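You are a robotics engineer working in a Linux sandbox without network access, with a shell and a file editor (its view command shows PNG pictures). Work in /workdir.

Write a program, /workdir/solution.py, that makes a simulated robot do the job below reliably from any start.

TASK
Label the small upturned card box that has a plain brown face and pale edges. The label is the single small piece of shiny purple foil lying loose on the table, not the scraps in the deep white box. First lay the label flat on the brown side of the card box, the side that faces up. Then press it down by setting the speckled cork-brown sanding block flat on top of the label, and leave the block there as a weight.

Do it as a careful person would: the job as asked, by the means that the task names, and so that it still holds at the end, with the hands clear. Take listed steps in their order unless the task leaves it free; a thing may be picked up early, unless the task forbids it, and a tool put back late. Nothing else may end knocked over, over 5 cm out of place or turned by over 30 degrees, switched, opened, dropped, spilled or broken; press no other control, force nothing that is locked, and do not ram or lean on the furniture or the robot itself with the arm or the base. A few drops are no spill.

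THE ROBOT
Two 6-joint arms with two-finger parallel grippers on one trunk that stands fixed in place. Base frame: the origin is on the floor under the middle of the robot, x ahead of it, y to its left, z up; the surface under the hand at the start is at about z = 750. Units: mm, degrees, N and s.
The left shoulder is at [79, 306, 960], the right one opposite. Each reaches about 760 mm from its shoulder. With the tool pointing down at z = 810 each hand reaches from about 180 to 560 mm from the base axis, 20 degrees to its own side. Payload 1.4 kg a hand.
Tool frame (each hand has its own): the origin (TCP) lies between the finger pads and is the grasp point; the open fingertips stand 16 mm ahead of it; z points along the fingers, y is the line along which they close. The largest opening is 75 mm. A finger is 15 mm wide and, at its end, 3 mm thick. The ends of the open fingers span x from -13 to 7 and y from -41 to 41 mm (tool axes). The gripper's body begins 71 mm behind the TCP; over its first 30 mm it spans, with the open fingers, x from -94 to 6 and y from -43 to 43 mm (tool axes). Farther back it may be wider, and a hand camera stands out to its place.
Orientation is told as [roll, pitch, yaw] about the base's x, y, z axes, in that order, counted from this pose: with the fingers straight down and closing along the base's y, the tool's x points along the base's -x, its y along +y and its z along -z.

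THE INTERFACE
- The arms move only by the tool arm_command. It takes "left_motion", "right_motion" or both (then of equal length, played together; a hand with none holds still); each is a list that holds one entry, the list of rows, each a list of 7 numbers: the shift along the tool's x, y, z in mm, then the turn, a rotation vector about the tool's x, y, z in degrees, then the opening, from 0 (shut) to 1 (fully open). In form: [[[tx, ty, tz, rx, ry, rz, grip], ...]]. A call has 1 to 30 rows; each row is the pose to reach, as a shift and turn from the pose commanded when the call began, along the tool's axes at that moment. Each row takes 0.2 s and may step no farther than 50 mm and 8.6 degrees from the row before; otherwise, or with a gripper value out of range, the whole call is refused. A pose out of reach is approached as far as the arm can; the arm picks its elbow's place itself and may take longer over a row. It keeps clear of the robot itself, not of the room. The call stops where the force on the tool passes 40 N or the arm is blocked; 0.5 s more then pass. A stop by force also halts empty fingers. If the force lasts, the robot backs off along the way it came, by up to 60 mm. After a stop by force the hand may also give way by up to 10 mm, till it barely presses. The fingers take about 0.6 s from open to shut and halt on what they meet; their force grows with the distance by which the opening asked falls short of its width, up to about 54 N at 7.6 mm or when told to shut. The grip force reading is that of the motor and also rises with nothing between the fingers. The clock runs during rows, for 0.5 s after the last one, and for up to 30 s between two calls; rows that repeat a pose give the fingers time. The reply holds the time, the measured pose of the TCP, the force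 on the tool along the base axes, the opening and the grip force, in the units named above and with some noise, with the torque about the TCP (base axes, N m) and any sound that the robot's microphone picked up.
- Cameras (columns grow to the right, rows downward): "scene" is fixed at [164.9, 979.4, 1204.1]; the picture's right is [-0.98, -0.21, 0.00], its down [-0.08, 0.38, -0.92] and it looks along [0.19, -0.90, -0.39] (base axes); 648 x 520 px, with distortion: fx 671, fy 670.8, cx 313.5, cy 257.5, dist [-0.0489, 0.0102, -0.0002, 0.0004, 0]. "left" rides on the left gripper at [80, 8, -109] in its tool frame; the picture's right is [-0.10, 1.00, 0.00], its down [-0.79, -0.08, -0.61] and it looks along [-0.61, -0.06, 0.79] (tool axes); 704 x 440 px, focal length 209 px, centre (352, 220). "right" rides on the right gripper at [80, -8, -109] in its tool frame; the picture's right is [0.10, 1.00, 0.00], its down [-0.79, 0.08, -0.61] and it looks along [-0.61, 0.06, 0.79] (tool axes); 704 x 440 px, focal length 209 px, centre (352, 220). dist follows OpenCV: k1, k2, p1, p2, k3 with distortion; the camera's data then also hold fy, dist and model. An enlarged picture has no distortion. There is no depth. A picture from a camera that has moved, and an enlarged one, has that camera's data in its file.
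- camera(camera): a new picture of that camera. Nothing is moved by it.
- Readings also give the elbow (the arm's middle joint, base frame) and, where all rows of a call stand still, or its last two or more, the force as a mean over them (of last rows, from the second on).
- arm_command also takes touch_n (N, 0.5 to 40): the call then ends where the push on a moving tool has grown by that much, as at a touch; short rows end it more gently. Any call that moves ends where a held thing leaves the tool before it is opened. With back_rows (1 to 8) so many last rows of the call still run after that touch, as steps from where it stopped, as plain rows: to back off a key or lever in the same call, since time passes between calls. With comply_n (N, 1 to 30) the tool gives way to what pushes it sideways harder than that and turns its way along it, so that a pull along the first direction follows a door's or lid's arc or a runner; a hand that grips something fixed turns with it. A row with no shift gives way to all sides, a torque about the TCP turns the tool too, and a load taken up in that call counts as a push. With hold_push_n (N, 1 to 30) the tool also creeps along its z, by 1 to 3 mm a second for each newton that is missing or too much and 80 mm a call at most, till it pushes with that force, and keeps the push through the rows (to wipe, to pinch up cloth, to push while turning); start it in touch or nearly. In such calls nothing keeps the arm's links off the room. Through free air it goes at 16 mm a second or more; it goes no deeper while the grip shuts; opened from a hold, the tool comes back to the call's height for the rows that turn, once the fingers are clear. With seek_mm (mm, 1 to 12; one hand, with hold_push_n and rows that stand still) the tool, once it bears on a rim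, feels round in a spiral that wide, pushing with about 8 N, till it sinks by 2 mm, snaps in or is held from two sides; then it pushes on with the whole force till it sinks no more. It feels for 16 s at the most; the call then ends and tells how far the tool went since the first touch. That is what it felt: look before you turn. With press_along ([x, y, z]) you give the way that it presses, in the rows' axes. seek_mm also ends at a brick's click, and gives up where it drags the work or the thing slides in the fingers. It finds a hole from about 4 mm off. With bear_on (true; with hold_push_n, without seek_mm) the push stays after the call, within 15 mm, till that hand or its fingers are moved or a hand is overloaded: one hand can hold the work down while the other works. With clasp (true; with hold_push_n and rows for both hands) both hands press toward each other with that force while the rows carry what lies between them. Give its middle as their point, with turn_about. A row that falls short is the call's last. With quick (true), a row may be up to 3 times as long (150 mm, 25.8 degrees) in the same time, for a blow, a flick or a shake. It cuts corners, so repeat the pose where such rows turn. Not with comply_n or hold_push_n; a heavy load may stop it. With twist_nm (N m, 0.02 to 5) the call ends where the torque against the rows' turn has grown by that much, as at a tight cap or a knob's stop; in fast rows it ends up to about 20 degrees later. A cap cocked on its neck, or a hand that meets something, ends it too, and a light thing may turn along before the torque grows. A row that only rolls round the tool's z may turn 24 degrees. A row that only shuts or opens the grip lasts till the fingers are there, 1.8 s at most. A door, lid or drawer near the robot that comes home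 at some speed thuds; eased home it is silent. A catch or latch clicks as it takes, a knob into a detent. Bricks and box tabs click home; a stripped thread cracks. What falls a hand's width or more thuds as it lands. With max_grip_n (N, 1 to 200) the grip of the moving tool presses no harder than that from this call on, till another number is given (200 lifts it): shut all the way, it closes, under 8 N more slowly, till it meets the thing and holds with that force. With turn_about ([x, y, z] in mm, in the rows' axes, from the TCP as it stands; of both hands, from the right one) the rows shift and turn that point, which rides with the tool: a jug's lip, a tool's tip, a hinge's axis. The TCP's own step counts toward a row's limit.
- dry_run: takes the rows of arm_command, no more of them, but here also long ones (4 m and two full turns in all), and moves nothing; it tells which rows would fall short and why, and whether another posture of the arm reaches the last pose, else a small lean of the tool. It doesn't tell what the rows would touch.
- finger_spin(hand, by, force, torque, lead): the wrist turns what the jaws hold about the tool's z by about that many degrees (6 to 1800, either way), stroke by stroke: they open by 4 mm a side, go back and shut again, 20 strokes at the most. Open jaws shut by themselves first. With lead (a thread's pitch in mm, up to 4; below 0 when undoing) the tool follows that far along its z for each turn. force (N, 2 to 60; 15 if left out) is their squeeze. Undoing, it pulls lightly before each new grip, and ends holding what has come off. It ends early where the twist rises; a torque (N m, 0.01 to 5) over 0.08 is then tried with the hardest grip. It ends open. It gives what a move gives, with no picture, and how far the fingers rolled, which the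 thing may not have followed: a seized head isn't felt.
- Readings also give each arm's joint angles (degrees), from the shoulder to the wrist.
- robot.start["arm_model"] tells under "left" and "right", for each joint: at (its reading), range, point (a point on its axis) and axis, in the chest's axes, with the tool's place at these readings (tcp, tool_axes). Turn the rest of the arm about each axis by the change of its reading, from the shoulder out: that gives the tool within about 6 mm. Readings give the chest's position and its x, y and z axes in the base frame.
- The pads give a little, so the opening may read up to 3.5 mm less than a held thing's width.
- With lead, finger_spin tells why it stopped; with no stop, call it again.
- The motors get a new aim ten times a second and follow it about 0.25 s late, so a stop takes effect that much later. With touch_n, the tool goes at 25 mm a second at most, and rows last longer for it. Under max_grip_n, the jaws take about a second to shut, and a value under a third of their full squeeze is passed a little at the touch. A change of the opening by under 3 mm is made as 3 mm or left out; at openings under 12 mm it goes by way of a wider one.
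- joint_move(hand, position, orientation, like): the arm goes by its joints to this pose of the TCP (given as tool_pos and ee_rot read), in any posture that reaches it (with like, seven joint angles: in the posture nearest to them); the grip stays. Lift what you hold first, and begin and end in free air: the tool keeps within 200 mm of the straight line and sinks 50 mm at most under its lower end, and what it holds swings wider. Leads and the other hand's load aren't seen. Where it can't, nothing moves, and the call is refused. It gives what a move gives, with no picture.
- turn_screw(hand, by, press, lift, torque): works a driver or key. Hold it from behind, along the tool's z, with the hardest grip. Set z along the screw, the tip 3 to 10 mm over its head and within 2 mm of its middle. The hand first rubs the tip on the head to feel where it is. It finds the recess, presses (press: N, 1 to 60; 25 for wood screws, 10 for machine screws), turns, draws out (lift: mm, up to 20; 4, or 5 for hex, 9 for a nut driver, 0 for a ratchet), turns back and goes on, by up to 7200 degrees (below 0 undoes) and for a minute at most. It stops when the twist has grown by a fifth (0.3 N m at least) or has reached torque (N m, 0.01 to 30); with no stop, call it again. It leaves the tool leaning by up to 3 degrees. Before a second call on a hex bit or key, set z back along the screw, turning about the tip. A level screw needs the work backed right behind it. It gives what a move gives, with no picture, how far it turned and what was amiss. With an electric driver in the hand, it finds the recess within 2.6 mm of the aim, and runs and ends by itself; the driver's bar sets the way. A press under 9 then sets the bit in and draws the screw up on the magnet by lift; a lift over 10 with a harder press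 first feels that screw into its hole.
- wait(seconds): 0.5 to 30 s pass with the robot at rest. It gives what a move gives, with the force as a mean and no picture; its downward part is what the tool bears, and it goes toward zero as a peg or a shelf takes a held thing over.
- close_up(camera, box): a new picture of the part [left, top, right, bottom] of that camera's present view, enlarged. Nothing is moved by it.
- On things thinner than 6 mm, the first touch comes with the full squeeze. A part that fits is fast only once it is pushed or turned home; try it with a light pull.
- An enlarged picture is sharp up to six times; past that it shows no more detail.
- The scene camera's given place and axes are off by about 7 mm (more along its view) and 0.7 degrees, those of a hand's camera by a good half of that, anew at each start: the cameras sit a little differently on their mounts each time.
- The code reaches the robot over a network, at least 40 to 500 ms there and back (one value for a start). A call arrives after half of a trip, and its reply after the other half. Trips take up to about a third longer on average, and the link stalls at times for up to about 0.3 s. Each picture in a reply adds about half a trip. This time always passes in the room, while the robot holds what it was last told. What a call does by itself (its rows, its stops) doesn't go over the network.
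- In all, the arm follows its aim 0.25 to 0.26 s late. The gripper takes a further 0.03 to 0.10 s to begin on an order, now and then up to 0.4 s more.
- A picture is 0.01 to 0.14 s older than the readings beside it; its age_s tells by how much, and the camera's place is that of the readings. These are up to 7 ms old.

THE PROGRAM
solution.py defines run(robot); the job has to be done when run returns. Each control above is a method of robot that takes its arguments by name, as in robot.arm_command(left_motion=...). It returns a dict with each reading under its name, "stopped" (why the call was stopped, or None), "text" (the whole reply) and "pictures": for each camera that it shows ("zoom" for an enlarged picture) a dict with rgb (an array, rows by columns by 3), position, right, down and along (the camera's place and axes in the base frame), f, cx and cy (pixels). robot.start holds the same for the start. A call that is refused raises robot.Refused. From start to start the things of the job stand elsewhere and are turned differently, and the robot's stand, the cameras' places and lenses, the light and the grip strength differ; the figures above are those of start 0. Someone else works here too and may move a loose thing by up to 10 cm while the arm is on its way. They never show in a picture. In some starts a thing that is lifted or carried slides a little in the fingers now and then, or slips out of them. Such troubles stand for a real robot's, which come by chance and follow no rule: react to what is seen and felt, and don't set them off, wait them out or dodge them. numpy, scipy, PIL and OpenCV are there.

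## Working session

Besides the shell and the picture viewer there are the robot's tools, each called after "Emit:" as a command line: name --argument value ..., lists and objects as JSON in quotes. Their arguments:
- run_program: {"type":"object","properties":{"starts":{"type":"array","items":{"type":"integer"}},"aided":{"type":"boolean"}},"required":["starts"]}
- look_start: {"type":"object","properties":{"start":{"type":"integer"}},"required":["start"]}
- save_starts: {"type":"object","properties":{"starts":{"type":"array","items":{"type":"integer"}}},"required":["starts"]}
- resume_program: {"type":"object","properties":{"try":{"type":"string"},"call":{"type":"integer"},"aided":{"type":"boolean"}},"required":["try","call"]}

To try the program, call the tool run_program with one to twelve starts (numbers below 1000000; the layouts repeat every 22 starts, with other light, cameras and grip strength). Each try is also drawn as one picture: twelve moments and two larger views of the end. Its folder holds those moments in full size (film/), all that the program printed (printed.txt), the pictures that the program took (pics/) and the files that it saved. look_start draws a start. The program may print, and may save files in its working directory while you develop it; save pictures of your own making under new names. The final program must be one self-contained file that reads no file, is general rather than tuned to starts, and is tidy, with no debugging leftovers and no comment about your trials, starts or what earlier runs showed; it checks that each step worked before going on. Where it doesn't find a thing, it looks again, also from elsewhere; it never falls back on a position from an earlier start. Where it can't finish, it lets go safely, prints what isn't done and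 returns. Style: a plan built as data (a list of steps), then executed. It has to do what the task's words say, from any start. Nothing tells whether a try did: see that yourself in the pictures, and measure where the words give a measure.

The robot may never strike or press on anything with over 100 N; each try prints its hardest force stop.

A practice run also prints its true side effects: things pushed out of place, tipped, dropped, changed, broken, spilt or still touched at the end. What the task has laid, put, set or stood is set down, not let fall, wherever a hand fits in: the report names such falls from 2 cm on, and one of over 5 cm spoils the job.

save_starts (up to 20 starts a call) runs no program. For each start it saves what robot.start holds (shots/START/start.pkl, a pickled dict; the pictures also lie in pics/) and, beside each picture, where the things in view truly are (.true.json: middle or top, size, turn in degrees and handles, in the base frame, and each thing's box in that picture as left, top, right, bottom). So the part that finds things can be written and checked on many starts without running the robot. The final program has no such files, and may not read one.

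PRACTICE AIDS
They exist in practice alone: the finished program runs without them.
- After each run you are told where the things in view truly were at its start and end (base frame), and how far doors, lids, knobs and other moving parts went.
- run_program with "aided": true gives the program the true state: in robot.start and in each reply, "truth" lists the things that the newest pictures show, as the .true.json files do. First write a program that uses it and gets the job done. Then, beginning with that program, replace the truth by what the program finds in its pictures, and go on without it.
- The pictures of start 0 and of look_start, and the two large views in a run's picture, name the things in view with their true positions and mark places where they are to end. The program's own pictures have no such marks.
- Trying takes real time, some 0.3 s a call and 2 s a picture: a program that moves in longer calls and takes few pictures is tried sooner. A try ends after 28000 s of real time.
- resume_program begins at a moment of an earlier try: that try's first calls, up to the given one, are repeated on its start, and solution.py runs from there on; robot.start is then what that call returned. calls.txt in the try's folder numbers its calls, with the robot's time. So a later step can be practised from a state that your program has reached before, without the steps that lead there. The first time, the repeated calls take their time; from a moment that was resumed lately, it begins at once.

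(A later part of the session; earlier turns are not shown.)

```bash
cd /workdir; ls; wc -l src/*.py; cat tools/build.sh; ls runs | tail -20
```

```text
__pycache__
pics
runs
shots
solution.py
src
src_v1
src_v2
start0
tools
view
  130 src/a_head.py
  291 src/b_arm.py
  334 src/c_vision.py
  456 src/d_job.py
 1211 total
#!/bin/sh
cd /workdir
cat src/a_head.py src/b_arm.py src/c_vision.py src/d_job.py > solution.py
[ "$1" = dev ] && cat tools/dev.py $2 >> solution.py
python3 -m py_compile solution.py && wc -l solution.py
038_start60
038_start61
039_start38
039_start45
039_start46
039_start47
039_start56
039_start57
040_start41
040_start45
040_start46
040_start52
040_start56
040_start60
041_start34
041_start45
041_start46
041_start47
041_start52
041_start56
```

```bash
cd /workdir; cat src/a_head.py src/b_arm.py
```

```text
"""Label the upturned card box with the purple foil and weigh the label down with the sanding block.

The left hand does the job. The right hand only brings a thing nearer if the left cannot reach it.
Lengths are in mm and angles in degrees, in the base frame unless said otherwise.
"""
from collections import namedtuple

import cv2
import numpy as np
from scipy.spatial.transform import Rotation

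Thing = namedtuple("Thing", "name length width height")
Place = namedtuple("Place", "xy yaw z")  # middle, direction of the long side, height of what it lies on
Hold = namedtuple("Hold", "offset turn below")  # a thing's place as seen from the fingertips that hold it

BOX = Thing("card box", 120.0, 92.0, 69.0)
BLOCK = Thing("sanding block", 110.0, 62.0, 30.0)
LABEL = Thing("label", 68.0, 48.0, 6.0)
PALE_EDGE = 2.0  # width of the rim round the box's brown face

TABLE_Z = 750.0
BOX_TOP = TABLE_Z + BOX.height
TRAVEL_Z = BOX_TOP + 45.0
WORK_AREA = np.array([[130.0, -420.0], [670.0, 660.0]])

OPEN, SHUT = 75.0, 0.4  # openings; with the foil between them the fingers stay wider than SHUT
TIP_AHEAD = 16.0  # from the TCP to the ends of the fingers


class Setback(Exception):
    """A step did not have the effect that it should have had."""


# ---------------------------------------------------------------- geometry

def rotation(vector):
    return Rotation.from_rotvec(vector, degrees=True).as_matrix()


def rotation_vector(matrix):
    return Rotation.from_matrix(matrix).as_rotvec(degrees=True)


def spin(angle):
    return rotation([0.0, 0.0, angle])


def pointing_down(yaw, pitch=0.0, roll=0.0):
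    """Tool axes. The camera looks along `yaw`; a pitch swings the fingers that way, a roll lifts the left one."""
    return spin(yaw) @ rotation([roll, 0.0, 0.0]) @ rotation([0.0, -pitch, 0.0]) @ np.diag([-1.0, 1.0, -1.0])


def axes_of(picture):
    return Rotation.from_matrix(np.column_stack([picture[key] for key in ("right", "down", "along")])).as_matrix()


def direction(angle):
    return np.array([np.cos(np.radians(angle)), np.sin(np.radians(angle))])


def bearing(vector):
    return np.degrees(np.arctan2(vector[1], vector[0]))


def wrap(angle, period=360.0):
    return (angle + period / 2) % period - period / 2


def distance(a, b):
    return float(np.linalg.norm(np.subtract(a, b)))


def rectangle(place, length, width, height=0.0):
    """Corners of a level rectangle that lies `height` above a place."""
    along, across = direction(place.yaw) * length / 2, direction(place.yaw + 90) * width / 2
    return np.array([[*(place.xy + i * along + j * across), place.z + height]
                     for i, j in ((1, 1), (-1, 1), (-1, -1), (1, -1))])


def cuboid(thing, place):
    return np.vstack([rectangle(place, thing.length, thing.width, h) for h in (thing.height, 0.0)])


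def offset_in(place, xy):
    """Points as seen from a place: along and across its long side."""
    return (np.asarray(xy) - place.xy) @ spin(place.yaw)[:2, :2]


def moved(place, offset, turn=0.0):
    """The place that lies at this offset from another, in the other's own axes."""
    return Place(place.xy + spin(place.yaw)[:2, :2] @ offset, place.yaw + turn, place.z)


def carried(place, before, after):
    """Where a thing is once the rectangle on which it lies has gone from one place to another."""
    after = Place(after.xy, before.yaw + wrap(after.yaw - before.yaw, 180), place.z)
    return moved(after, offset_in(before, place.xy), place.yaw - before.yaw)


def held_place(hand, hold):
    return moved(hand, hold.offset, hold.turn)._replace(z=hand.z - hold.below)


def hand_place(place, hold, near_yaw):
    """Where the fingertips are when they hold a thing at this place; of the two yaws, the nearer one."""
    yaw = near_yaw + wrap(place.yaw - hold.turn - near_yaw, 180)
    return moved(Place(place.xy, yaw, place.z + hold.below), np.negative(hold.offset))


def above(place, height=0.0):
    return np.array([*place.xy, place.z + height])


def hull(points):
    return points[cv2.convexHull(points.astype(np.float32), returnPoints=False)[:, 0]]


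def beyond(polygon, points):
    """Signed distance of each point from each side of a convex polygon, positive outside."""
    sides = np.roll(polygon, -1, axis=0) - polygon
    normals = sides[:, ::-1] * [1, -1] / np.linalg.norm(sides, axis=1)[:, None]
    normals *= np.sign(((polygon - polygon.mean(axis=0)) * normals).sum(axis=1))[:, None]
    return points @ normals.T - (polygon * normals).sum(axis=1)


def gap(one, other):
    """Room between two convex polygons; negative where they overlap."""
    return max(beyond(one, other).min(axis=0).max(), beyond(other, one).min(axis=0).max())


# ---------------------------------------------------------------- arms

class Linkage:
    """Forward and inverse kinematics of one arm, up to the point between its fingertips."""

    # kept from each joint's ends; an arm whose elbow is almost straight follows its rows badly
    MARGINS = np.array([[3.0, -3.0], [3.0, -3.0], [39.0, -18.0], [2.0, -2.0], [3.0, -3.0], [4.0, -4.0]])

    def __init__(self, model, chest):
        self.used = [i for i, (low, high) in enumerate(model["range"]) if high > low]
        self.home = np.array(model["at"])[self.used]
        self.range = np.array(model["range"])[self.used] + self.MARGINS
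        self.points = np.array(model["point"])[self.used] + chest
        axes = np.array(model["axis"])[self.used]
        self.axes = axes / np.linalg.norm(axes, axis=1)[:, None]
        self.tool = Rotation.from_matrix(np.transpose(model["tool_axes"])).as_matrix()
        self.tip = np.array(model["tcp"]) + chest + TIP_AHEAD * self.tool[:, 2]
        self.foot = self.points[0, :2]

    def _chain(self, joints):
        turn, shift, axes, points = np.eye(3), np.zeros(3), [], []
        for axis, point, own in zip(self.axes, self.points, rotation(self.axes * (joints - self.home)[:, None])):
            axes.append(turn @ axis)
            points.append(turn @ point + shift)
            turn, shift = turn @ own, shift + turn @ (point - own @ point)
        return turn @ self.tip + shift, turn @ self.tool, np.array(axes), np.array(points)

    def pose(self, joints):
        return self._chain(joints)[:2]

    def heading(self, joints):
        """Bearing of the upright plane in which the arm bends."""
        return joints[0] * self.axes[0, 2]

    def solve(self, position, axes, seed):
        """Joint angles for a pose, or None if the arm has none."""
        joints = np.array(seed, float)
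        for _ in range(40):
            at, facing, joint_axes, points = self._chain(joints)
            error = np.r_[position - at, rotation_vector(axes @ facing.T)]
            if np.abs(error).max() < 1e-3:
                return wrap(joints)
            jacobian = np.vstack([np.radians(np.cross(joint_axes, at - points)).T, joint_axes.T])
            step = np.linalg.lstsq(jacobian, error, rcond=None)[0]
            joints += step * min(1.0, 25.0 / np.abs(step).max())
        return None

    def allows(self, joints):
        return joints is not None and bool(((joints > self.range[:, 0]) & (joints < self.range[:, 1])).all())


class Calibration:
    """How a hand and its camera truly lie against the readings, learnt from the hand's own pictures."""

    DRIFT = np.diag([0.3, 0.3, 1.2]) ** 2  # change of the bias from one picture to the next

    def __init__(self, picture, position, axes):
        self.bias = np.zeros(3)  # lean about the arm's heading, lean across it, height
        self.spread = np.diag([3.0, 3.5, 5.0]) ** 2
        self.twist, self.twist_spread = 0.0, 4.0 ** 2  # turn about the vertical
        self.sightings = {}
        self.nominal_mount = axes.T @ (picture["position"] - position)
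        self.mount_shifts = []
        self.camera_axes = axes.T @ axes_of(picture)

    @property
    def mount(self):
        return self.nominal_mount + (np.median(self.mount_shifts, axis=0) if self.mount_shifts else 0.0)

    def error(self, heading, bias=None):
        """Shift, and turn about the fingertips, that lead from a read pose to the true one."""
        bias = self.bias if bias is None else bias
        return np.array([0.0, 0.0, bias[2]]), spin(self.twist) @ rotation(spin(heading) @ [bias[0], bias[1], 0.0])

    def learn_height(self, read_z, true_z):
        gain = self.spread[:, 2] / (self.spread[2, 2] + self.DRIFT[2, 2])
        self.bias = self.bias + gain * (true_z - read_z - self.bias[2])
        self.spread = self.spread - np.outer(gain, self.spread[2])
        self.bias[2] = true_z - read_z

    def learn_twist(self, thing, hand_xy, place):
        """A thing that stays put must seem to move against the hand; any angle between the two is the twist."""
        seen = spin(-self.twist)[:2, :2] @ (place.xy - hand_xy)
        now = hand_xy, seen, place.yaw - self.twist
        before = self.sightings.setdefault(thing, now)
        moved, seemed = hand_xy - before[0], before[1] - seen
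        span = np.linalg.norm(moved)
        if span < 50 and abs(np.linalg.norm(seemed) - span) < 8:
            return
        self.sightings[thing] = now
        if abs(np.linalg.norm(seemed) - span) < 5 + 0.04 * span and abs(wrap(now[2] - before[2], 180)) < 3:
            noise = np.degrees(4.0 / span) ** 2 + 1.0
            surprise = wrap(bearing(moved) - bearing(seemed) - self.twist)
            if surprise ** 2 < 9 * (self.twist_spread + noise):
                gain = self.twist_spread / (self.twist_spread + noise)
                self.twist += gain * surprise
                self.twist_spread *= 1 - gain


class Arm:
    """One arm with its fingers pointing down. Its poses are the calibrated ones of the point between the tips."""

    FAST, CARRY, SLOW, CREEP = 36.0, 22.0, 10.0, 5.0  # largest step of a row
    NEAREST = 205.0  # least x of the fingertips
    FRICTION = np.array([0.2, 0.7, 0.42, 0.32, 0.15, 0.32])  # how far a joint trails its aim
    SAG = np.array([0.0, -0.1, 0.1, -0.1, 0.0, -0.05])
    LEVEL = -0.6  # roll at which the two fingertips bear about alike

    def __init__(self, robot, side):
        self.robot, self.side = robot, side
        self.linkage = Linkage(robot.start["arm_model"][side], np.array(robot.start["chest position"]))
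        self._take(robot.start)
        self.aim = self.joints.copy()
        self.opening, self.pitch, self.roll = OPEN, 0.0, self.LEVEL
        self.load, self.hold = None, None
        self.white = None
        self.calibration = Calibration(robot.start["pictures"][side], *self.linkage.pose(self.joints))

    def _read(self, position, axes, coarse):
        fine = self.linkage.solve(position, axes, coarse)
        self.joints = coarse if fine is None else fine

    def _take(self, reply):
        axes = Rotation.from_euler("xyz", reply[f"{self.side}_ee_rot"], degrees=True).as_matrix() @ pointing_down(0)
        self._read(reply[f"{self.side}_tool_pos"] + TIP_AHEAD * axes[:, 2], axes,
                   np.array(reply[f"{self.side}_joint angles"])[self.linkage.used])
        self.width = reply[f"{self.side}_grip_width"]

    def pose(self, joints=None, bias=None):
        joints = self.joints if joints is None else joints
        position, axes = self.linkage.pose(joints)
        shift, turn = self.calibration.error(self.linkage.heading(joints), bias)
        return position + shift, turn @ axes

    @property
    def position(self):
        return self.pose()[0]

    @property
    def yaw(self):
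        position, axes = self.pose()
        return self._unwound(position, bearing(axes[:, 1]) - 90)

    @property
    def place(self):
        return Place(self.position[:2], self.yaw, self.position[2])

    @property
    def travel_z(self):
        """Height at which the hand and its load pass over the box and what lies on it."""
        return TRAVEL_Z + (0.0 if self.load is None else self.hold.below)

    def heading(self, position):
        return bearing(position[:2] - self.linkage.foot)

    def _unwound(self, position, yaw):
        """The yaw as the wrist reaches it, counted on from the arm's heading."""
        return self.heading(position) + wrap(yaw - self.heading(position))

    def _solve(self, position, axes, seed):
        for _ in range(2):
            if seed is not None:
                shift, turn = self.calibration.error(self.linkage.heading(seed))
                seed = self.linkage.solve(position - shift, turn.T @ axes, seed)
        return seed

    def reaches(self, position, yaw, pitch=None):
        """Whether the arm has this pose, with the hand and its camera clear of the robot's own stand."""
        ahead, aside = direction(yaw)
        if position[0] < self.NEAREST + 25 * abs(aside) + 70 * max(0.0, -ahead):
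            return False
        axes = pointing_down(yaw, self.pitch if pitch is None else pitch)
        return self.linkage.allows(self._solve(np.array(position, float), axes, self.linkage.home))

    def within_reach(self, position, yaw):
        """The position, drawn toward the middle of the arm's range as far as it has to be."""
        inward = np.r_[direction(bearing(self.linkage.foot + [300.0, 0.0] - position[:2])), 0.0]
        for back in np.arange(0.0, 300.0, 10.0):
            if self.reaches(position + back * inward, yaw):
                return position + back * inward
        raise Setback(f"the {self.side} arm cannot get near {np.round(position)}")

    def _play(self, aims, openings):
        """Send joint aims as rows of tool poses."""
        for first in range(0, len(aims), 30):
            position, axes = self.linkage.pose(self.aim)
            rows = []
            for aim, opening in zip(aims[first:first + 30], openings[first:first + 30]):
                to, facing = self.linkage.pose(aim)
                shift = to - position - TIP_AHEAD * (facing - axes)[:, 2]
                rows.append(np.r_[axes.T @ shift, rotation_vector(axes.T @ facing), opening / OPEN].tolist())
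            reply = self.robot.arm_command(**{f"{self.side}_motion": [rows]})
            self._take(reply)
            self.aim, self.opening = aim, opening
            if reply["stopped"]:
                self.aim = self.joints.copy()
                raise Setback(f"the {self.side} arm was stopped: {reply['stopped']}")
            if "out of reach" in reply["text"]:
                self.aim = min(aims, key=lambda aim: distance(aim, self.joints))
                raise Setback(f"the {self.side} arm fell short of a pose")

    def move(self, position, yaw=None, pace=FAST):
        """Go in a straight line, leading each joint by as much as it trails; tell the joint angles of the goal."""
        goal, (start, axes), start_yaw = np.array(position, float), self.pose(), self.yaw
        turn = 0.0 if yaw is None else self._unwound(goal, yaw) - start_yaw
        lean = rotation_vector(axes @ pointing_down(start_yaw, self.pitch, self.roll).T)
        swing = abs(turn) + np.linalg.norm(lean)
        count = int(np.ceil(1.5 * max(distance(start, goal) / pace, swing / min(6.5, pace / 4), 1.0)))
        lead = np.clip(self.aim - self.joints - self.SAG, -1.6 * self.FRICTION, 1.6 * self.FRICTION)
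        joints, anchor, slack = self.joints, self.joints, self.joints + self.SAG + lead
        aims = list(np.linspace(self.aim, slack, 1 + int(np.abs(slack - self.aim).max() / 2.5))[1:])
        for share in np.linspace(0, 1, count + 1)[1:]:
            share = share * share * (3 - 2 * share)
            facing = rotation((1 - share) * lean) @ pointing_down(start_yaw + share * turn, self.pitch, self.roll)
            joints = self._solve(start + share * (goal - start), facing, joints)
            if joints is None:
                raise Setback(f"the {self.side} arm cannot reach {np.round(goal)}")
            way = np.sign(joints - anchor) * (np.abs(joints - anchor) > 0.06)
            lead = np.where(way != 0, way * np.maximum(self.FRICTION, way * lead * (count < 5)), lead)
            anchor = np.where(way != 0, joints, anchor)
            aims.append(joints + self.SAG + lead)
        self._play(aims + aims[-1:], [self.opening] * (len(aims) + 1))
        return joints

    def _fly(self, position, yaw, pace):
        """Move through free air, where a large error can only mean that the robot's aim is not the one kept here."""
        joints = self.move(self.within_reach(position, yaw), yaw, pace)
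        (goal, facing), (at, axes) = self.pose(joints), self.pose()
        if distance(at, goal) > 6 or np.linalg.norm(rotation_vector(axes @ facing.T)) > 2:
            self.aim = self.aim + self.joints - joints

    def rise(self):
        here = self.place
        if here.z < self.travel_z - 6:
            self._fly([*here.xy, self.travel_z], here.yaw, self.CARRY)

    def travel(self, position, yaw, upright=False):
        """Rise, then go as near as the arm can to a position at the height of travel or over it."""
        self.rise()
        if upright and self.load is None:
            self.pitch = 0.0
        self._fly([*position[:2], max(position[2], self.travel_z)], yaw, self.CARRY if self.load else self.FAST)

    def settle(self, position, yaw, pace=SLOW):
        """Move, then correct if the readings are well off."""
        self.move(position, yaw, pace)
        for _ in range(2):
            if distance(self.position, position) > 4:
                self.move(position, yaw, self.SLOW)

    def touch_lightly(self, hand, search=14.0, step=1.5):
        """Sink at a place in small steps until the tips no longer keep up, which has to be near its height."""
        self.move(above(hand, search), hand.yaw, self.CREEP)
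        lead, lags = self.aim - self.joints, [0.0]
        position, axes = self.pose()
        for depth in np.arange(step, 2 * search, step):
            joints = self._solve(position - [0.0, 0.0, depth], axes, self.joints)
            self._play([joints + lead], [self.opening])
            lags.append(self.position[2] - (position[2] - depth))
            steps, rise = (3, 2.0) if depth < search - 4 else (2, 0.75)  # high up it takes more to be sure
            if lags[-1] - min(lags[-1 - steps:]) > rise * step:
                return
        raise Setback(f"the {self.side} hand did not touch down at the height of {hand.z:.0f}")

    def bear_down(self, hand, press, search=12.0):
        """Sink at a place until the tips stay `press` mm above their aim, which makes about as many newtons."""
        for depth in np.arange(press, press + search, 2.5):
            self.move(above(hand, -depth), hand.yaw, self.CREEP)
            if self.position[2] > hand.z + search:
                break
            if self.position[2] - (hand.z - depth) > press:
                return
            hand = hand._replace(xy=self.position[:2])  # a sideways pull would tilt the hand
        raise Setback(f"the {self.side} hand did not come to bear at the height of {hand.z:.0f}")

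    def grip(self, *openings):
        """Take the fingers through these openings, one after the other."""
        self._play([self.aim] * (len(openings) + 1), [*openings, openings[-1]])

    def let_go(self, *openings):
        self.load, self.hold = None, None
        self.grip(*openings)

    def look(self):
        """A picture of the hand's camera, whose place also tells where the arm has come to rest."""
        picture = self.robot.camera(camera=self.side)["pictures"][self.side]
        axes = axes_of(picture) @ self.calibration.camera_axes.T
        self._read(picture["position"] - axes @ self.calibration.nominal_mount, axes, self.joints)
        return View(self, picture)
```

```bash
cd /workdir; cat src/c_vision.py
```

```text
# ---------------------------------------------------------------- seeing

def grown(mask, radius):
    disc = cv2.getStructuringElement(cv2.MORPH_ELLIPSE, (2 * radius + 1, 2 * radius + 1))
    return cv2.dilate(mask.astype(np.uint8), disc) > 0


def shrunk(mask, radius):
    return ~grown(~mask, radius)


def table_grid(cell):
    """Points all over the work area, as rows along x and columns along y."""
    return np.stack(np.meshgrid(*(np.arange(*span, cell) for span in WORK_AREA.T), indexing="ij"), axis=-1)


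class View:
    """A picture of a hand's camera, sorted into colours, with the geometry to measure in it."""

    FINGERTIP = (6.5, 1.9, -0.5)  # the corner that the camera sees: tool x, y beyond the opening, z

    def __init__(self, arm, picture):
        self.arm, self.joints = arm, arm.joints
        self.focal, self.centre = picture["f"], np.array([picture["cx"], picture["cy"]])
        self.shape = picture["rgb"].shape[:2]
        rgb = cv2.GaussianBlur(picture["rgb"].astype(np.float32), (0, 0), 0.8) + 2
        rgb /= self._white(rgb)
        red, green, blue = np.log(rgb).transpose(2, 0, 1)
        self.brightness = rgb.max(axis=2)
        self.purple = (red - green > 0.3) & (blue - green > 0.3) & (self.brightness > 0.1)
        self.brown = ((red - blue > 0.45) & (red - green > 0.19) & (red - green < 0.52) & (green - blue > 0.12)
                      & (green - blue < 0.75) & (self.brightness > 0.3))
        self.pale = (np.abs(red - blue) < 0.45) & (self.brightness > 0.38) & ~self.purple
        self.cloth = self.pale & (np.abs(red - blue) < 0.22) & (np.abs(red - green) < 0.12)
        self.dark = (self.brightness <= 0.38) & (np.abs(red - blue) < 0.45) & ~self.purple
        grain = cv2.medianBlur(cv2.cornerMinEigenVal(red, 7), 5)
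        self.speckled = self.brown & (grain > 0.018 ** 2) & ~grown(self.purple, 7)
        self.hidden = self.dark.copy()
        if arm.load is None and arm.width > OPEN - 2:
            self._learn_mount()

    def hide(self, thing, place):
        """Leave out of account the part of the picture that a thing covers."""
        self.hidden |= grown(self.region(cuboid(thing, place)), 8)

    def _white(self, rgb):
        """Colour of the tablecloth, against which all other colours are judged."""
        samples = self.sample(rgb, table_grid(10.0), TABLE_Z).reshape(-1, 3)
        samples = samples[samples.min(axis=1) > 25]
        tint = np.log(samples[:, :2] / samples[:, 1:])
        samples = samples[(np.abs(tint - [-0.04, 0.0]) < 0.15).all(axis=1)]
        if len(samples) > 60:
            self.arm.white = np.median(samples[samples[:, 1] > 0.65 * np.percentile(samples[:, 1], 95)], axis=0)
        return np.percentile(rgb, 85, axis=(0, 1)) if self.arm.white is None else self.arm.white

    def camera(self, bias=None):
        position, axes = self.arm.pose(self.joints, bias)
        return position + axes @ self.arm.calibration.mount, axes @ self.arm.calibration.camera_axes

    def project(self, points, bias=None):
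        origin, axes = self.camera(bias)
        local = (np.asarray(points) - origin) @ axes
        return self.centre + self.focal * local[..., :2] / np.maximum(local[..., 2:], 1.0)

    def on_level(self, pixels, z):
        """Where the lines of sight through these pixels meet a level plane."""
        origin, axes = self.camera()
        rays = np.c_[(pixels - self.centre) / self.focal, np.ones(len(pixels))] @ axes.T
        return origin[:2] + rays[:, :2] * (z - origin[2]) / np.minimum(rays[:, 2:], -1e-3)

    def sample(self, image, grid, z):
        """The image as a map from above, of a level plane; 0 where the picture does not show it."""
        pixels = self.project(np.dstack([grid, np.full(grid.shape[:2], z)])).astype(np.float32)
        return cv2.remap(image.astype(np.float32), np.clip(pixels, -9, 9999), None, cv2.INTER_LINEAR)

    def region(self, points):
        """Mask of what a convex body with these corners covers."""
        mask = np.zeros(self.shape, np.uint8)
        cv2.fillConvexPoly(mask, np.int32(np.round(np.clip(hull(self.project(points)), -9999, 9999))), 1)
        return mask > 0

    def _learn_mount(self):
        """Find how the camera sits on the hand from where it sees the two fingertips."""
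        calibration, equations, values = self.arm.calibration, [], []
        right, down, along = calibration.camera_axes.T
        for side in (-1, 1):
            x, outward, z = self.FINGERTIP
            tip = np.array([x, side * (self.arm.width / 2 + outward), z]) - calibration.nominal_mount
            pixel = self._fingertip(self.centre + self.focal * np.array([tip @ right, tip @ down]) / (tip @ along))
            if pixel is None:
                return
            for axis, slope in zip((right, down), (pixel - self.centre) / self.focal):
                equations.append(axis - slope * along)
                values.append(equations[-1] @ tip)
        shift = np.linalg.lstsq(np.array(equations), np.array(values), rcond=None)[0]
        if np.linalg.norm(shift) < 15 and np.abs(np.array(equations) @ shift - values).max() < 0.8:
            calibration.mount_shifts.append(shift)

    def _fingertip(self, near, reach=26, zoom=4):
        """The point of the dark finger that rises into a window round `near`, if it stands out clearly."""
        left, top = np.int32(near) - reach
        window = np.s_[top:top + 2 * reach, left:left + 2 * reach]
        light = cv2.resize(np.where(self.purple, 1.0, self.brightness)[window], None, fx=zoom, fy=zoom,
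                           interpolation=cv2.INTER_CUBIC)
        level = 0.5 * (np.percentile(light[-8 * zoom:], 8) + np.percentile(light, 60))
        labels = cv2.connectedComponents((light < level).astype(np.uint8), connectivity=4)[1]
        rising = labels[-1][labels[-1] > 0]
        if level < 0.3 or not len(rising):
            return None
        rows, columns = np.nonzero(labels == np.bincount(rising).argmax())
        end, neck = columns[rows < rows.min() + 2 * zoom], columns[rows < rows.min() + 9 * zoom]
        if not 2 * zoom < rows.min() < (2 * reach - 10) * zoom or np.ptp(end) > 8 * zoom or np.ptp(neck) > 17 * zoom:
            return None
        return np.array([left, top]) + (np.array([end.mean(), rows.min() - 0.5]) + 0.5) / zoom - 0.5


def outline_points(thing, place):
    """Corners of the part of a thing that shows as one brown patch."""
    if thing is BOX:
        return rectangle(place, BOX.length - 2 * PALE_EDGE, BOX.width - 2 * PALE_EDGE, BOX.height)
    return cuboid(thing, place)


def likely_places(view, thing, patch, z, count=5, cell=4.0):
    """Places where a map from above shows a patch of the size of the thing's top."""
    grid = table_grid(cell)
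    votes = np.where(patch | view.purple & (thing is BOX), 1.0, -1.0)
    seen = view.sample(np.where(view.hidden, 0.0, votes), grid, z + thing.height)
    span = np.arange(-88.0, 89.0, cell)
    around = np.stack(np.meshgrid(span, span, indexing="ij"), axis=-1)
    yaws, scores = np.arange(0.0, 180.0, 7.5), []
    for yaw in yaws:
        out = (np.abs(offset_in(Place(0.0, yaw, z), around)) - [thing.length / 2, thing.width / 2]).max(axis=-1)
        inside, ring = out < -2, (out > 2) & (out < 14)
        kernel = inside / inside.sum() - 0.7 * ring / ring.sum()
        scores.append(cv2.filter2D(seen, -1, kernel, borderType=cv2.BORDER_CONSTANT))
    best, best_yaw = np.max(scores, axis=0), yaws[np.argmax(scores, axis=0)]
    camera = view.camera()[0]
    best[np.linalg.norm(grid - camera[:2], axis=-1) > 3 * (camera[2] - z - thing.height)] = 0  # seen too aslant
    for _ in range(count):
        index = np.unravel_index(best.argmax(), best.shape)
        if best[index] < 0.5:
            return
        yield Place(grid[index], best_yaw[index], z)
        best[np.linalg.norm(grid - grid[index], axis=-1) < 45] = 0


Fit = namedtuple("Fit", "place bias spread support doubt")


def fit_outline(view, thing, patch, edge, guess):
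    """Fit the thing's outline, and with it the hand's bias, to the edge of the patch found at `guess`.

    `support` is the share of the outline that lies on that edge, `doubt` the share in plain view that does not.
    """
    calibration = view.arm.calibration
    labels = cv2.connectedComponents(patch.astype(np.uint8), connectivity=4)[1]
    covered = np.bincount(labels[view.region(outline_points(thing, guess)) & patch], minlength=1)
    if covered.max() < 150:
        return None
    patch = np.isin(labels, np.flatnonzero(covered > 0.15 * covered.max()))
    contours = cv2.findContours(patch.astype(np.uint8), cv2.RETR_EXTERNAL, cv2.CHAIN_APPROX_NONE)[0]
    points = np.vstack(contours)[:, 0]
    points = points[edge[points[:, 1], points[:, 0]]].astype(float)
    origin, axes = view.camera()
    per_mm = view.focal / max(40.0, ([*guess.xy, guess.z + thing.height] - origin) @ axes[:, 2])

    def outline(state):
        return hull(view.project(outline_points(thing, Place(state[:2], state[2], guess.z)), state[3:]))

    def misfit(state, chosen):
        return beyond(outline(state), chosen).max(axis=1) + 0.45

    start = np.r_[guess.xy, guess.yaw, calibration.bias]
    prior = np.diag([30.0 ** -2, 30.0 ** -2, 20.0 ** -2, 0, 0, 0])
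    play = np.diag([3.0, 3.0, 15.0]) ** 2 if thing is view.arm.load else calibration.DRIFT  # a held thing may slide
    prior[3:, 3:] = np.linalg.inv(calibration.spread + play)
    state, noise = start.copy(), 0.35 if thing is BOX else 1.2 if guess.z == TABLE_Z else 3.5
    for gate in (14, 11, 8, 6, 4, 3, 2, 1.5, 1.5):
        gate = max(gate * per_mm, 2.0, 1.5 * noise)
        chosen = points[np.abs(misfit(state, points)) < gate]
        if len(chosen) < 30:
            return None
        errors = misfit(state, chosen)
        slopes = np.column_stack([(misfit(state + 0.01 * unit, chosen) - errors) / 0.01 for unit in np.eye(6)])
        weights = 16 / (len(chosen) * max(noise, gate / 6) ** 2) / (1 + (3 * errors / gate) ** 2)
        information = slopes.T @ (weights[:, None] * slopes) + prior
        state = state - np.linalg.solve(information, slopes.T @ (weights * errors) + prior @ (state - start))

    place, corners = Place(state[:2], state[2], guess.z), outline(state)
    if np.abs(corners).max() > 3000:
        return None
    rim = np.vstack([np.linspace(a, b, int(distance(a, b) / 2) + 2)
                     for a, b in zip(corners, np.roll(corners, -1, axis=0))])
    on_edge = np.linalg.norm(rim[:, None] - chosen, axis=-1).min(axis=1) < 2 + noise + 0.5 * per_mm
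    pixels = np.clip(np.int32(np.round(rim)), 0, np.subtract(view.shape[::-1], 1))
    in_view = ~blind_spots(view)[pixels[:, 1], pixels[:, 0]]
    inside = np.zeros(view.shape, np.uint8)
    cv2.fillConvexPoly(inside, np.int32(corners), 1)
    inside = shrunk(inside > 0, 3) & ~grown(view.hidden | view.purple, 3)
    if not inside.any() or thing is BLOCK and view.speckled[inside].mean() < 0.2:
        return None
    unfilled = 1 - patch[inside].mean()
    return Fit(place, state[3:], np.linalg.inv(information)[3:, 3:], on_edge.mean(),
               max((in_view & ~on_edge).mean(), unfilled))


def blind_spots(view):
    """Where an outline cannot be judged: beside what is hidden or purple, and at the picture's border."""
    blind = grown(view.hidden | view.purple, 3)
    blind[:3] = blind[-3:] = blind[:, :3] = blind[:, -3:] = True
    return blind


def fit_solid(view, thing, z, expected=None):
    """The best fit of the box or the block, or None. Where it is expected, a smaller part of its outline will do."""
    if z > TABLE_Z:  # only its speckle tells the block from the brown face under it
        patch, edge = shrunk(grown(view.speckled, 2), 2), ~blind_spots(view)
    else:
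        patch, edge = view.brown, grown(view.pale, 3) & ~blind_spots(view)
    patch = grown(shrunk(patch & ~view.hidden, 1), 1)
    fit = expected and expected.z == z and fit_outline(view, thing, patch, edge, expected)
    if fit and fit.support > 0.3 and fit.doubt < 0.25 * fit.support:
        return fit
    fits = [fit_outline(view, thing, patch, edge, guess) for guess in likely_places(view, thing, patch, z)]
    fits = [fit for fit in fits if fit and fit.support > 0.6 and fit.doubt < 0.25]
    return max(fits, key=lambda fit: fit.support - fit.doubt, default=None)


def find_solid(view, thing, expected=None):
    """The place of the box or the block on the table, or None. The hand's calibration learns from it."""
    fit = fit_solid(view, thing, TABLE_Z, expected)
    if fit is None:
        return None
    calibration, hand_xy = view.arm.calibration, view.arm.pose(view.joints)[0][:2]
    calibration.bias, calibration.spread = fit.bias, fit.spread
    twist = calibration.twist
    if fit.support > 0.6:
        calibration.learn_twist(thing, hand_xy, fit.place)
    twist = calibration.twist - twist
    return Place(hand_xy + spin(twist)[:2, :2] @ (fit.place.xy - hand_xy), fit.place.yaw + twist, fit.place.z)


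def lies_on(box, xy, margin=0.0):
    return bool((np.abs(offset_in(box, xy)) < [BOX.length / 2 - margin, BOX.width / 2 - margin]).all())


def find_block_on(view, box, expected=None):
    """The place of the block if it stands on the box, or None."""
    if (view.speckled & ~view.hidden & view.region(outline_points(BOX, box))).sum() < 400:
        return None
    fit = fit_solid(view, BLOCK, BOX_TOP, expected)
    return fit.place if fit and lies_on(box, fit.place.xy) else None


Sheet = namedtuple("Sheet", "place length width outline openness")  # openness: the share of its area that it covers


def purple_patches(view):
    """Outlines of the purple patches that lie by themselves in full view; scraps among other foils do not."""
    purple = view.purple & ~view.hidden
    count, labels = cv2.connectedComponents(grown(purple, 3).astype(np.uint8))
    at_border = np.r_[labels[0], labels[-1], labels[:, 0], labels[:, -1]]
    for index in np.setdiff1d(np.flatnonzero(np.bincount(labels[purple], minlength=count) >= 30), at_border):
        patch = (labels == index) & purple
        ring = grown(patch, 9) & ~grown(patch, 4) & ~view.hidden & ~purple
        if ring.any() and (view.pale | view.brown)[ring].mean() > 0.8:
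            yield hull(np.argwhere(patch)[:, ::-1]).astype(float)


def sheet_on(view, pixels, z):
    """The sheet that has this outline in the picture, if it lies at the height z."""
    outline = hull(view.on_level(pixels, z + LABEL.height)).astype(np.float32)
    middle, sides, yaw = cv2.minAreaRect(outline)
    place = Place(np.array(middle), yaw + (90 if sides[1] > sides[0] else 0), z)
    return Sheet(place, max(sides), min(sides), outline, cv2.contourArea(outline) / (LABEL.length * LABEL.width))


def find_label(view, box, expected=None):
    """The purple sheet on the box or on the table, or None. Folds of the cloth may part it into several patches."""
    patches, sheets = list(purple_patches(view)), []
    for pixels in patches:
        z = BOX_TOP if box and lies_on(box, sheet_on(view, pixels, BOX_TOP).place.xy) else TABLE_Z
        for other in patches:
            if sheet_on(view, np.vstack([pixels, other]), z).length < 1.2 * LABEL.length:
                pixels = np.vstack([pixels, other])
        sheet = sheet_on(view, pixels, z)
        in_area = (np.clip(sheet.place.xy, *WORK_AREA) == sheet.place.xy).all()
        if in_area and sheet.width > 0.35 * LABEL.width and 0.5 < sheet.length / LABEL.length < 1.5:
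            sheets.append(sheet)
    sheet = max(sheets, key=lambda sheet: sheet.openness, default=None)
    if sheet and expected and sheet.length < 0.85 * LABEL.length:  # so creased that either side may be the long one
        if abs(wrap(sheet.place.yaw - expected.yaw, 180)) > 45:
            return sheet._replace(place=moved(sheet.place, (0.0, 0.0), 90.0), length=sheet.width, width=sheet.length)
    return sheet


def foil_beside(view, block, cell=2.0):
    """The place of the foil that shows round the block on the box, or None if there is next to none."""
    grid = table_grid(cell)
    foil = grid[(view.sample(view.purple, grid, BOX_TOP) > 0.5) & (np.linalg.norm(grid - block.xy, axis=-1) < 130)]
    return block._replace(xy=foil.mean(axis=0)) if len(foil) * cell ** 2 > 0.1 * LABEL.length * LABEL.width else None


def label_offset(view):
    """The middle of the foil round the fingertips, as seen from them, or None if there is none."""
    hand = view.arm.place
    near = view.region(cuboid(LABEL._replace(length=100.0, width=110.0), hand))
    pixels = np.argwhere(view.purple & near)[:, ::-1]
    if len(pixels) < 100:
        return None
    extent = offset_in(hand, sheet_on(view, hull(pixels).astype(float), hand.z).outline)
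    return (extent.min(axis=0) + extent.max(axis=0)) / 2


def label_hold(view):
    """How the label lies between the fingertips, or None if it is not there."""
    offset = label_offset(view)
    return None if offset is None or view.arm.width < SHUT else view.arm.hold._replace(offset=offset)


def block_hold(view):
    """How the block lies in the fingers, or None if they are empty."""
    arm = view.arm
    if abs(arm.width - (BLOCK.width - 2)) > 5:
        return None
    expected = held_place(arm.place, arm.hold)
    fit = fit_solid(view, BLOCK, expected.z, expected)
    if fit is None or distance(fit.place.xy, expected.xy) > 30:
        return arm.hold
    slid = fit.bias[2] - arm.calibration.bias[2]
    return arm.hold._replace(offset=(offset_in(arm.place, fit.place.xy)[0], 0.0), below=arm.hold.below + slid)
```

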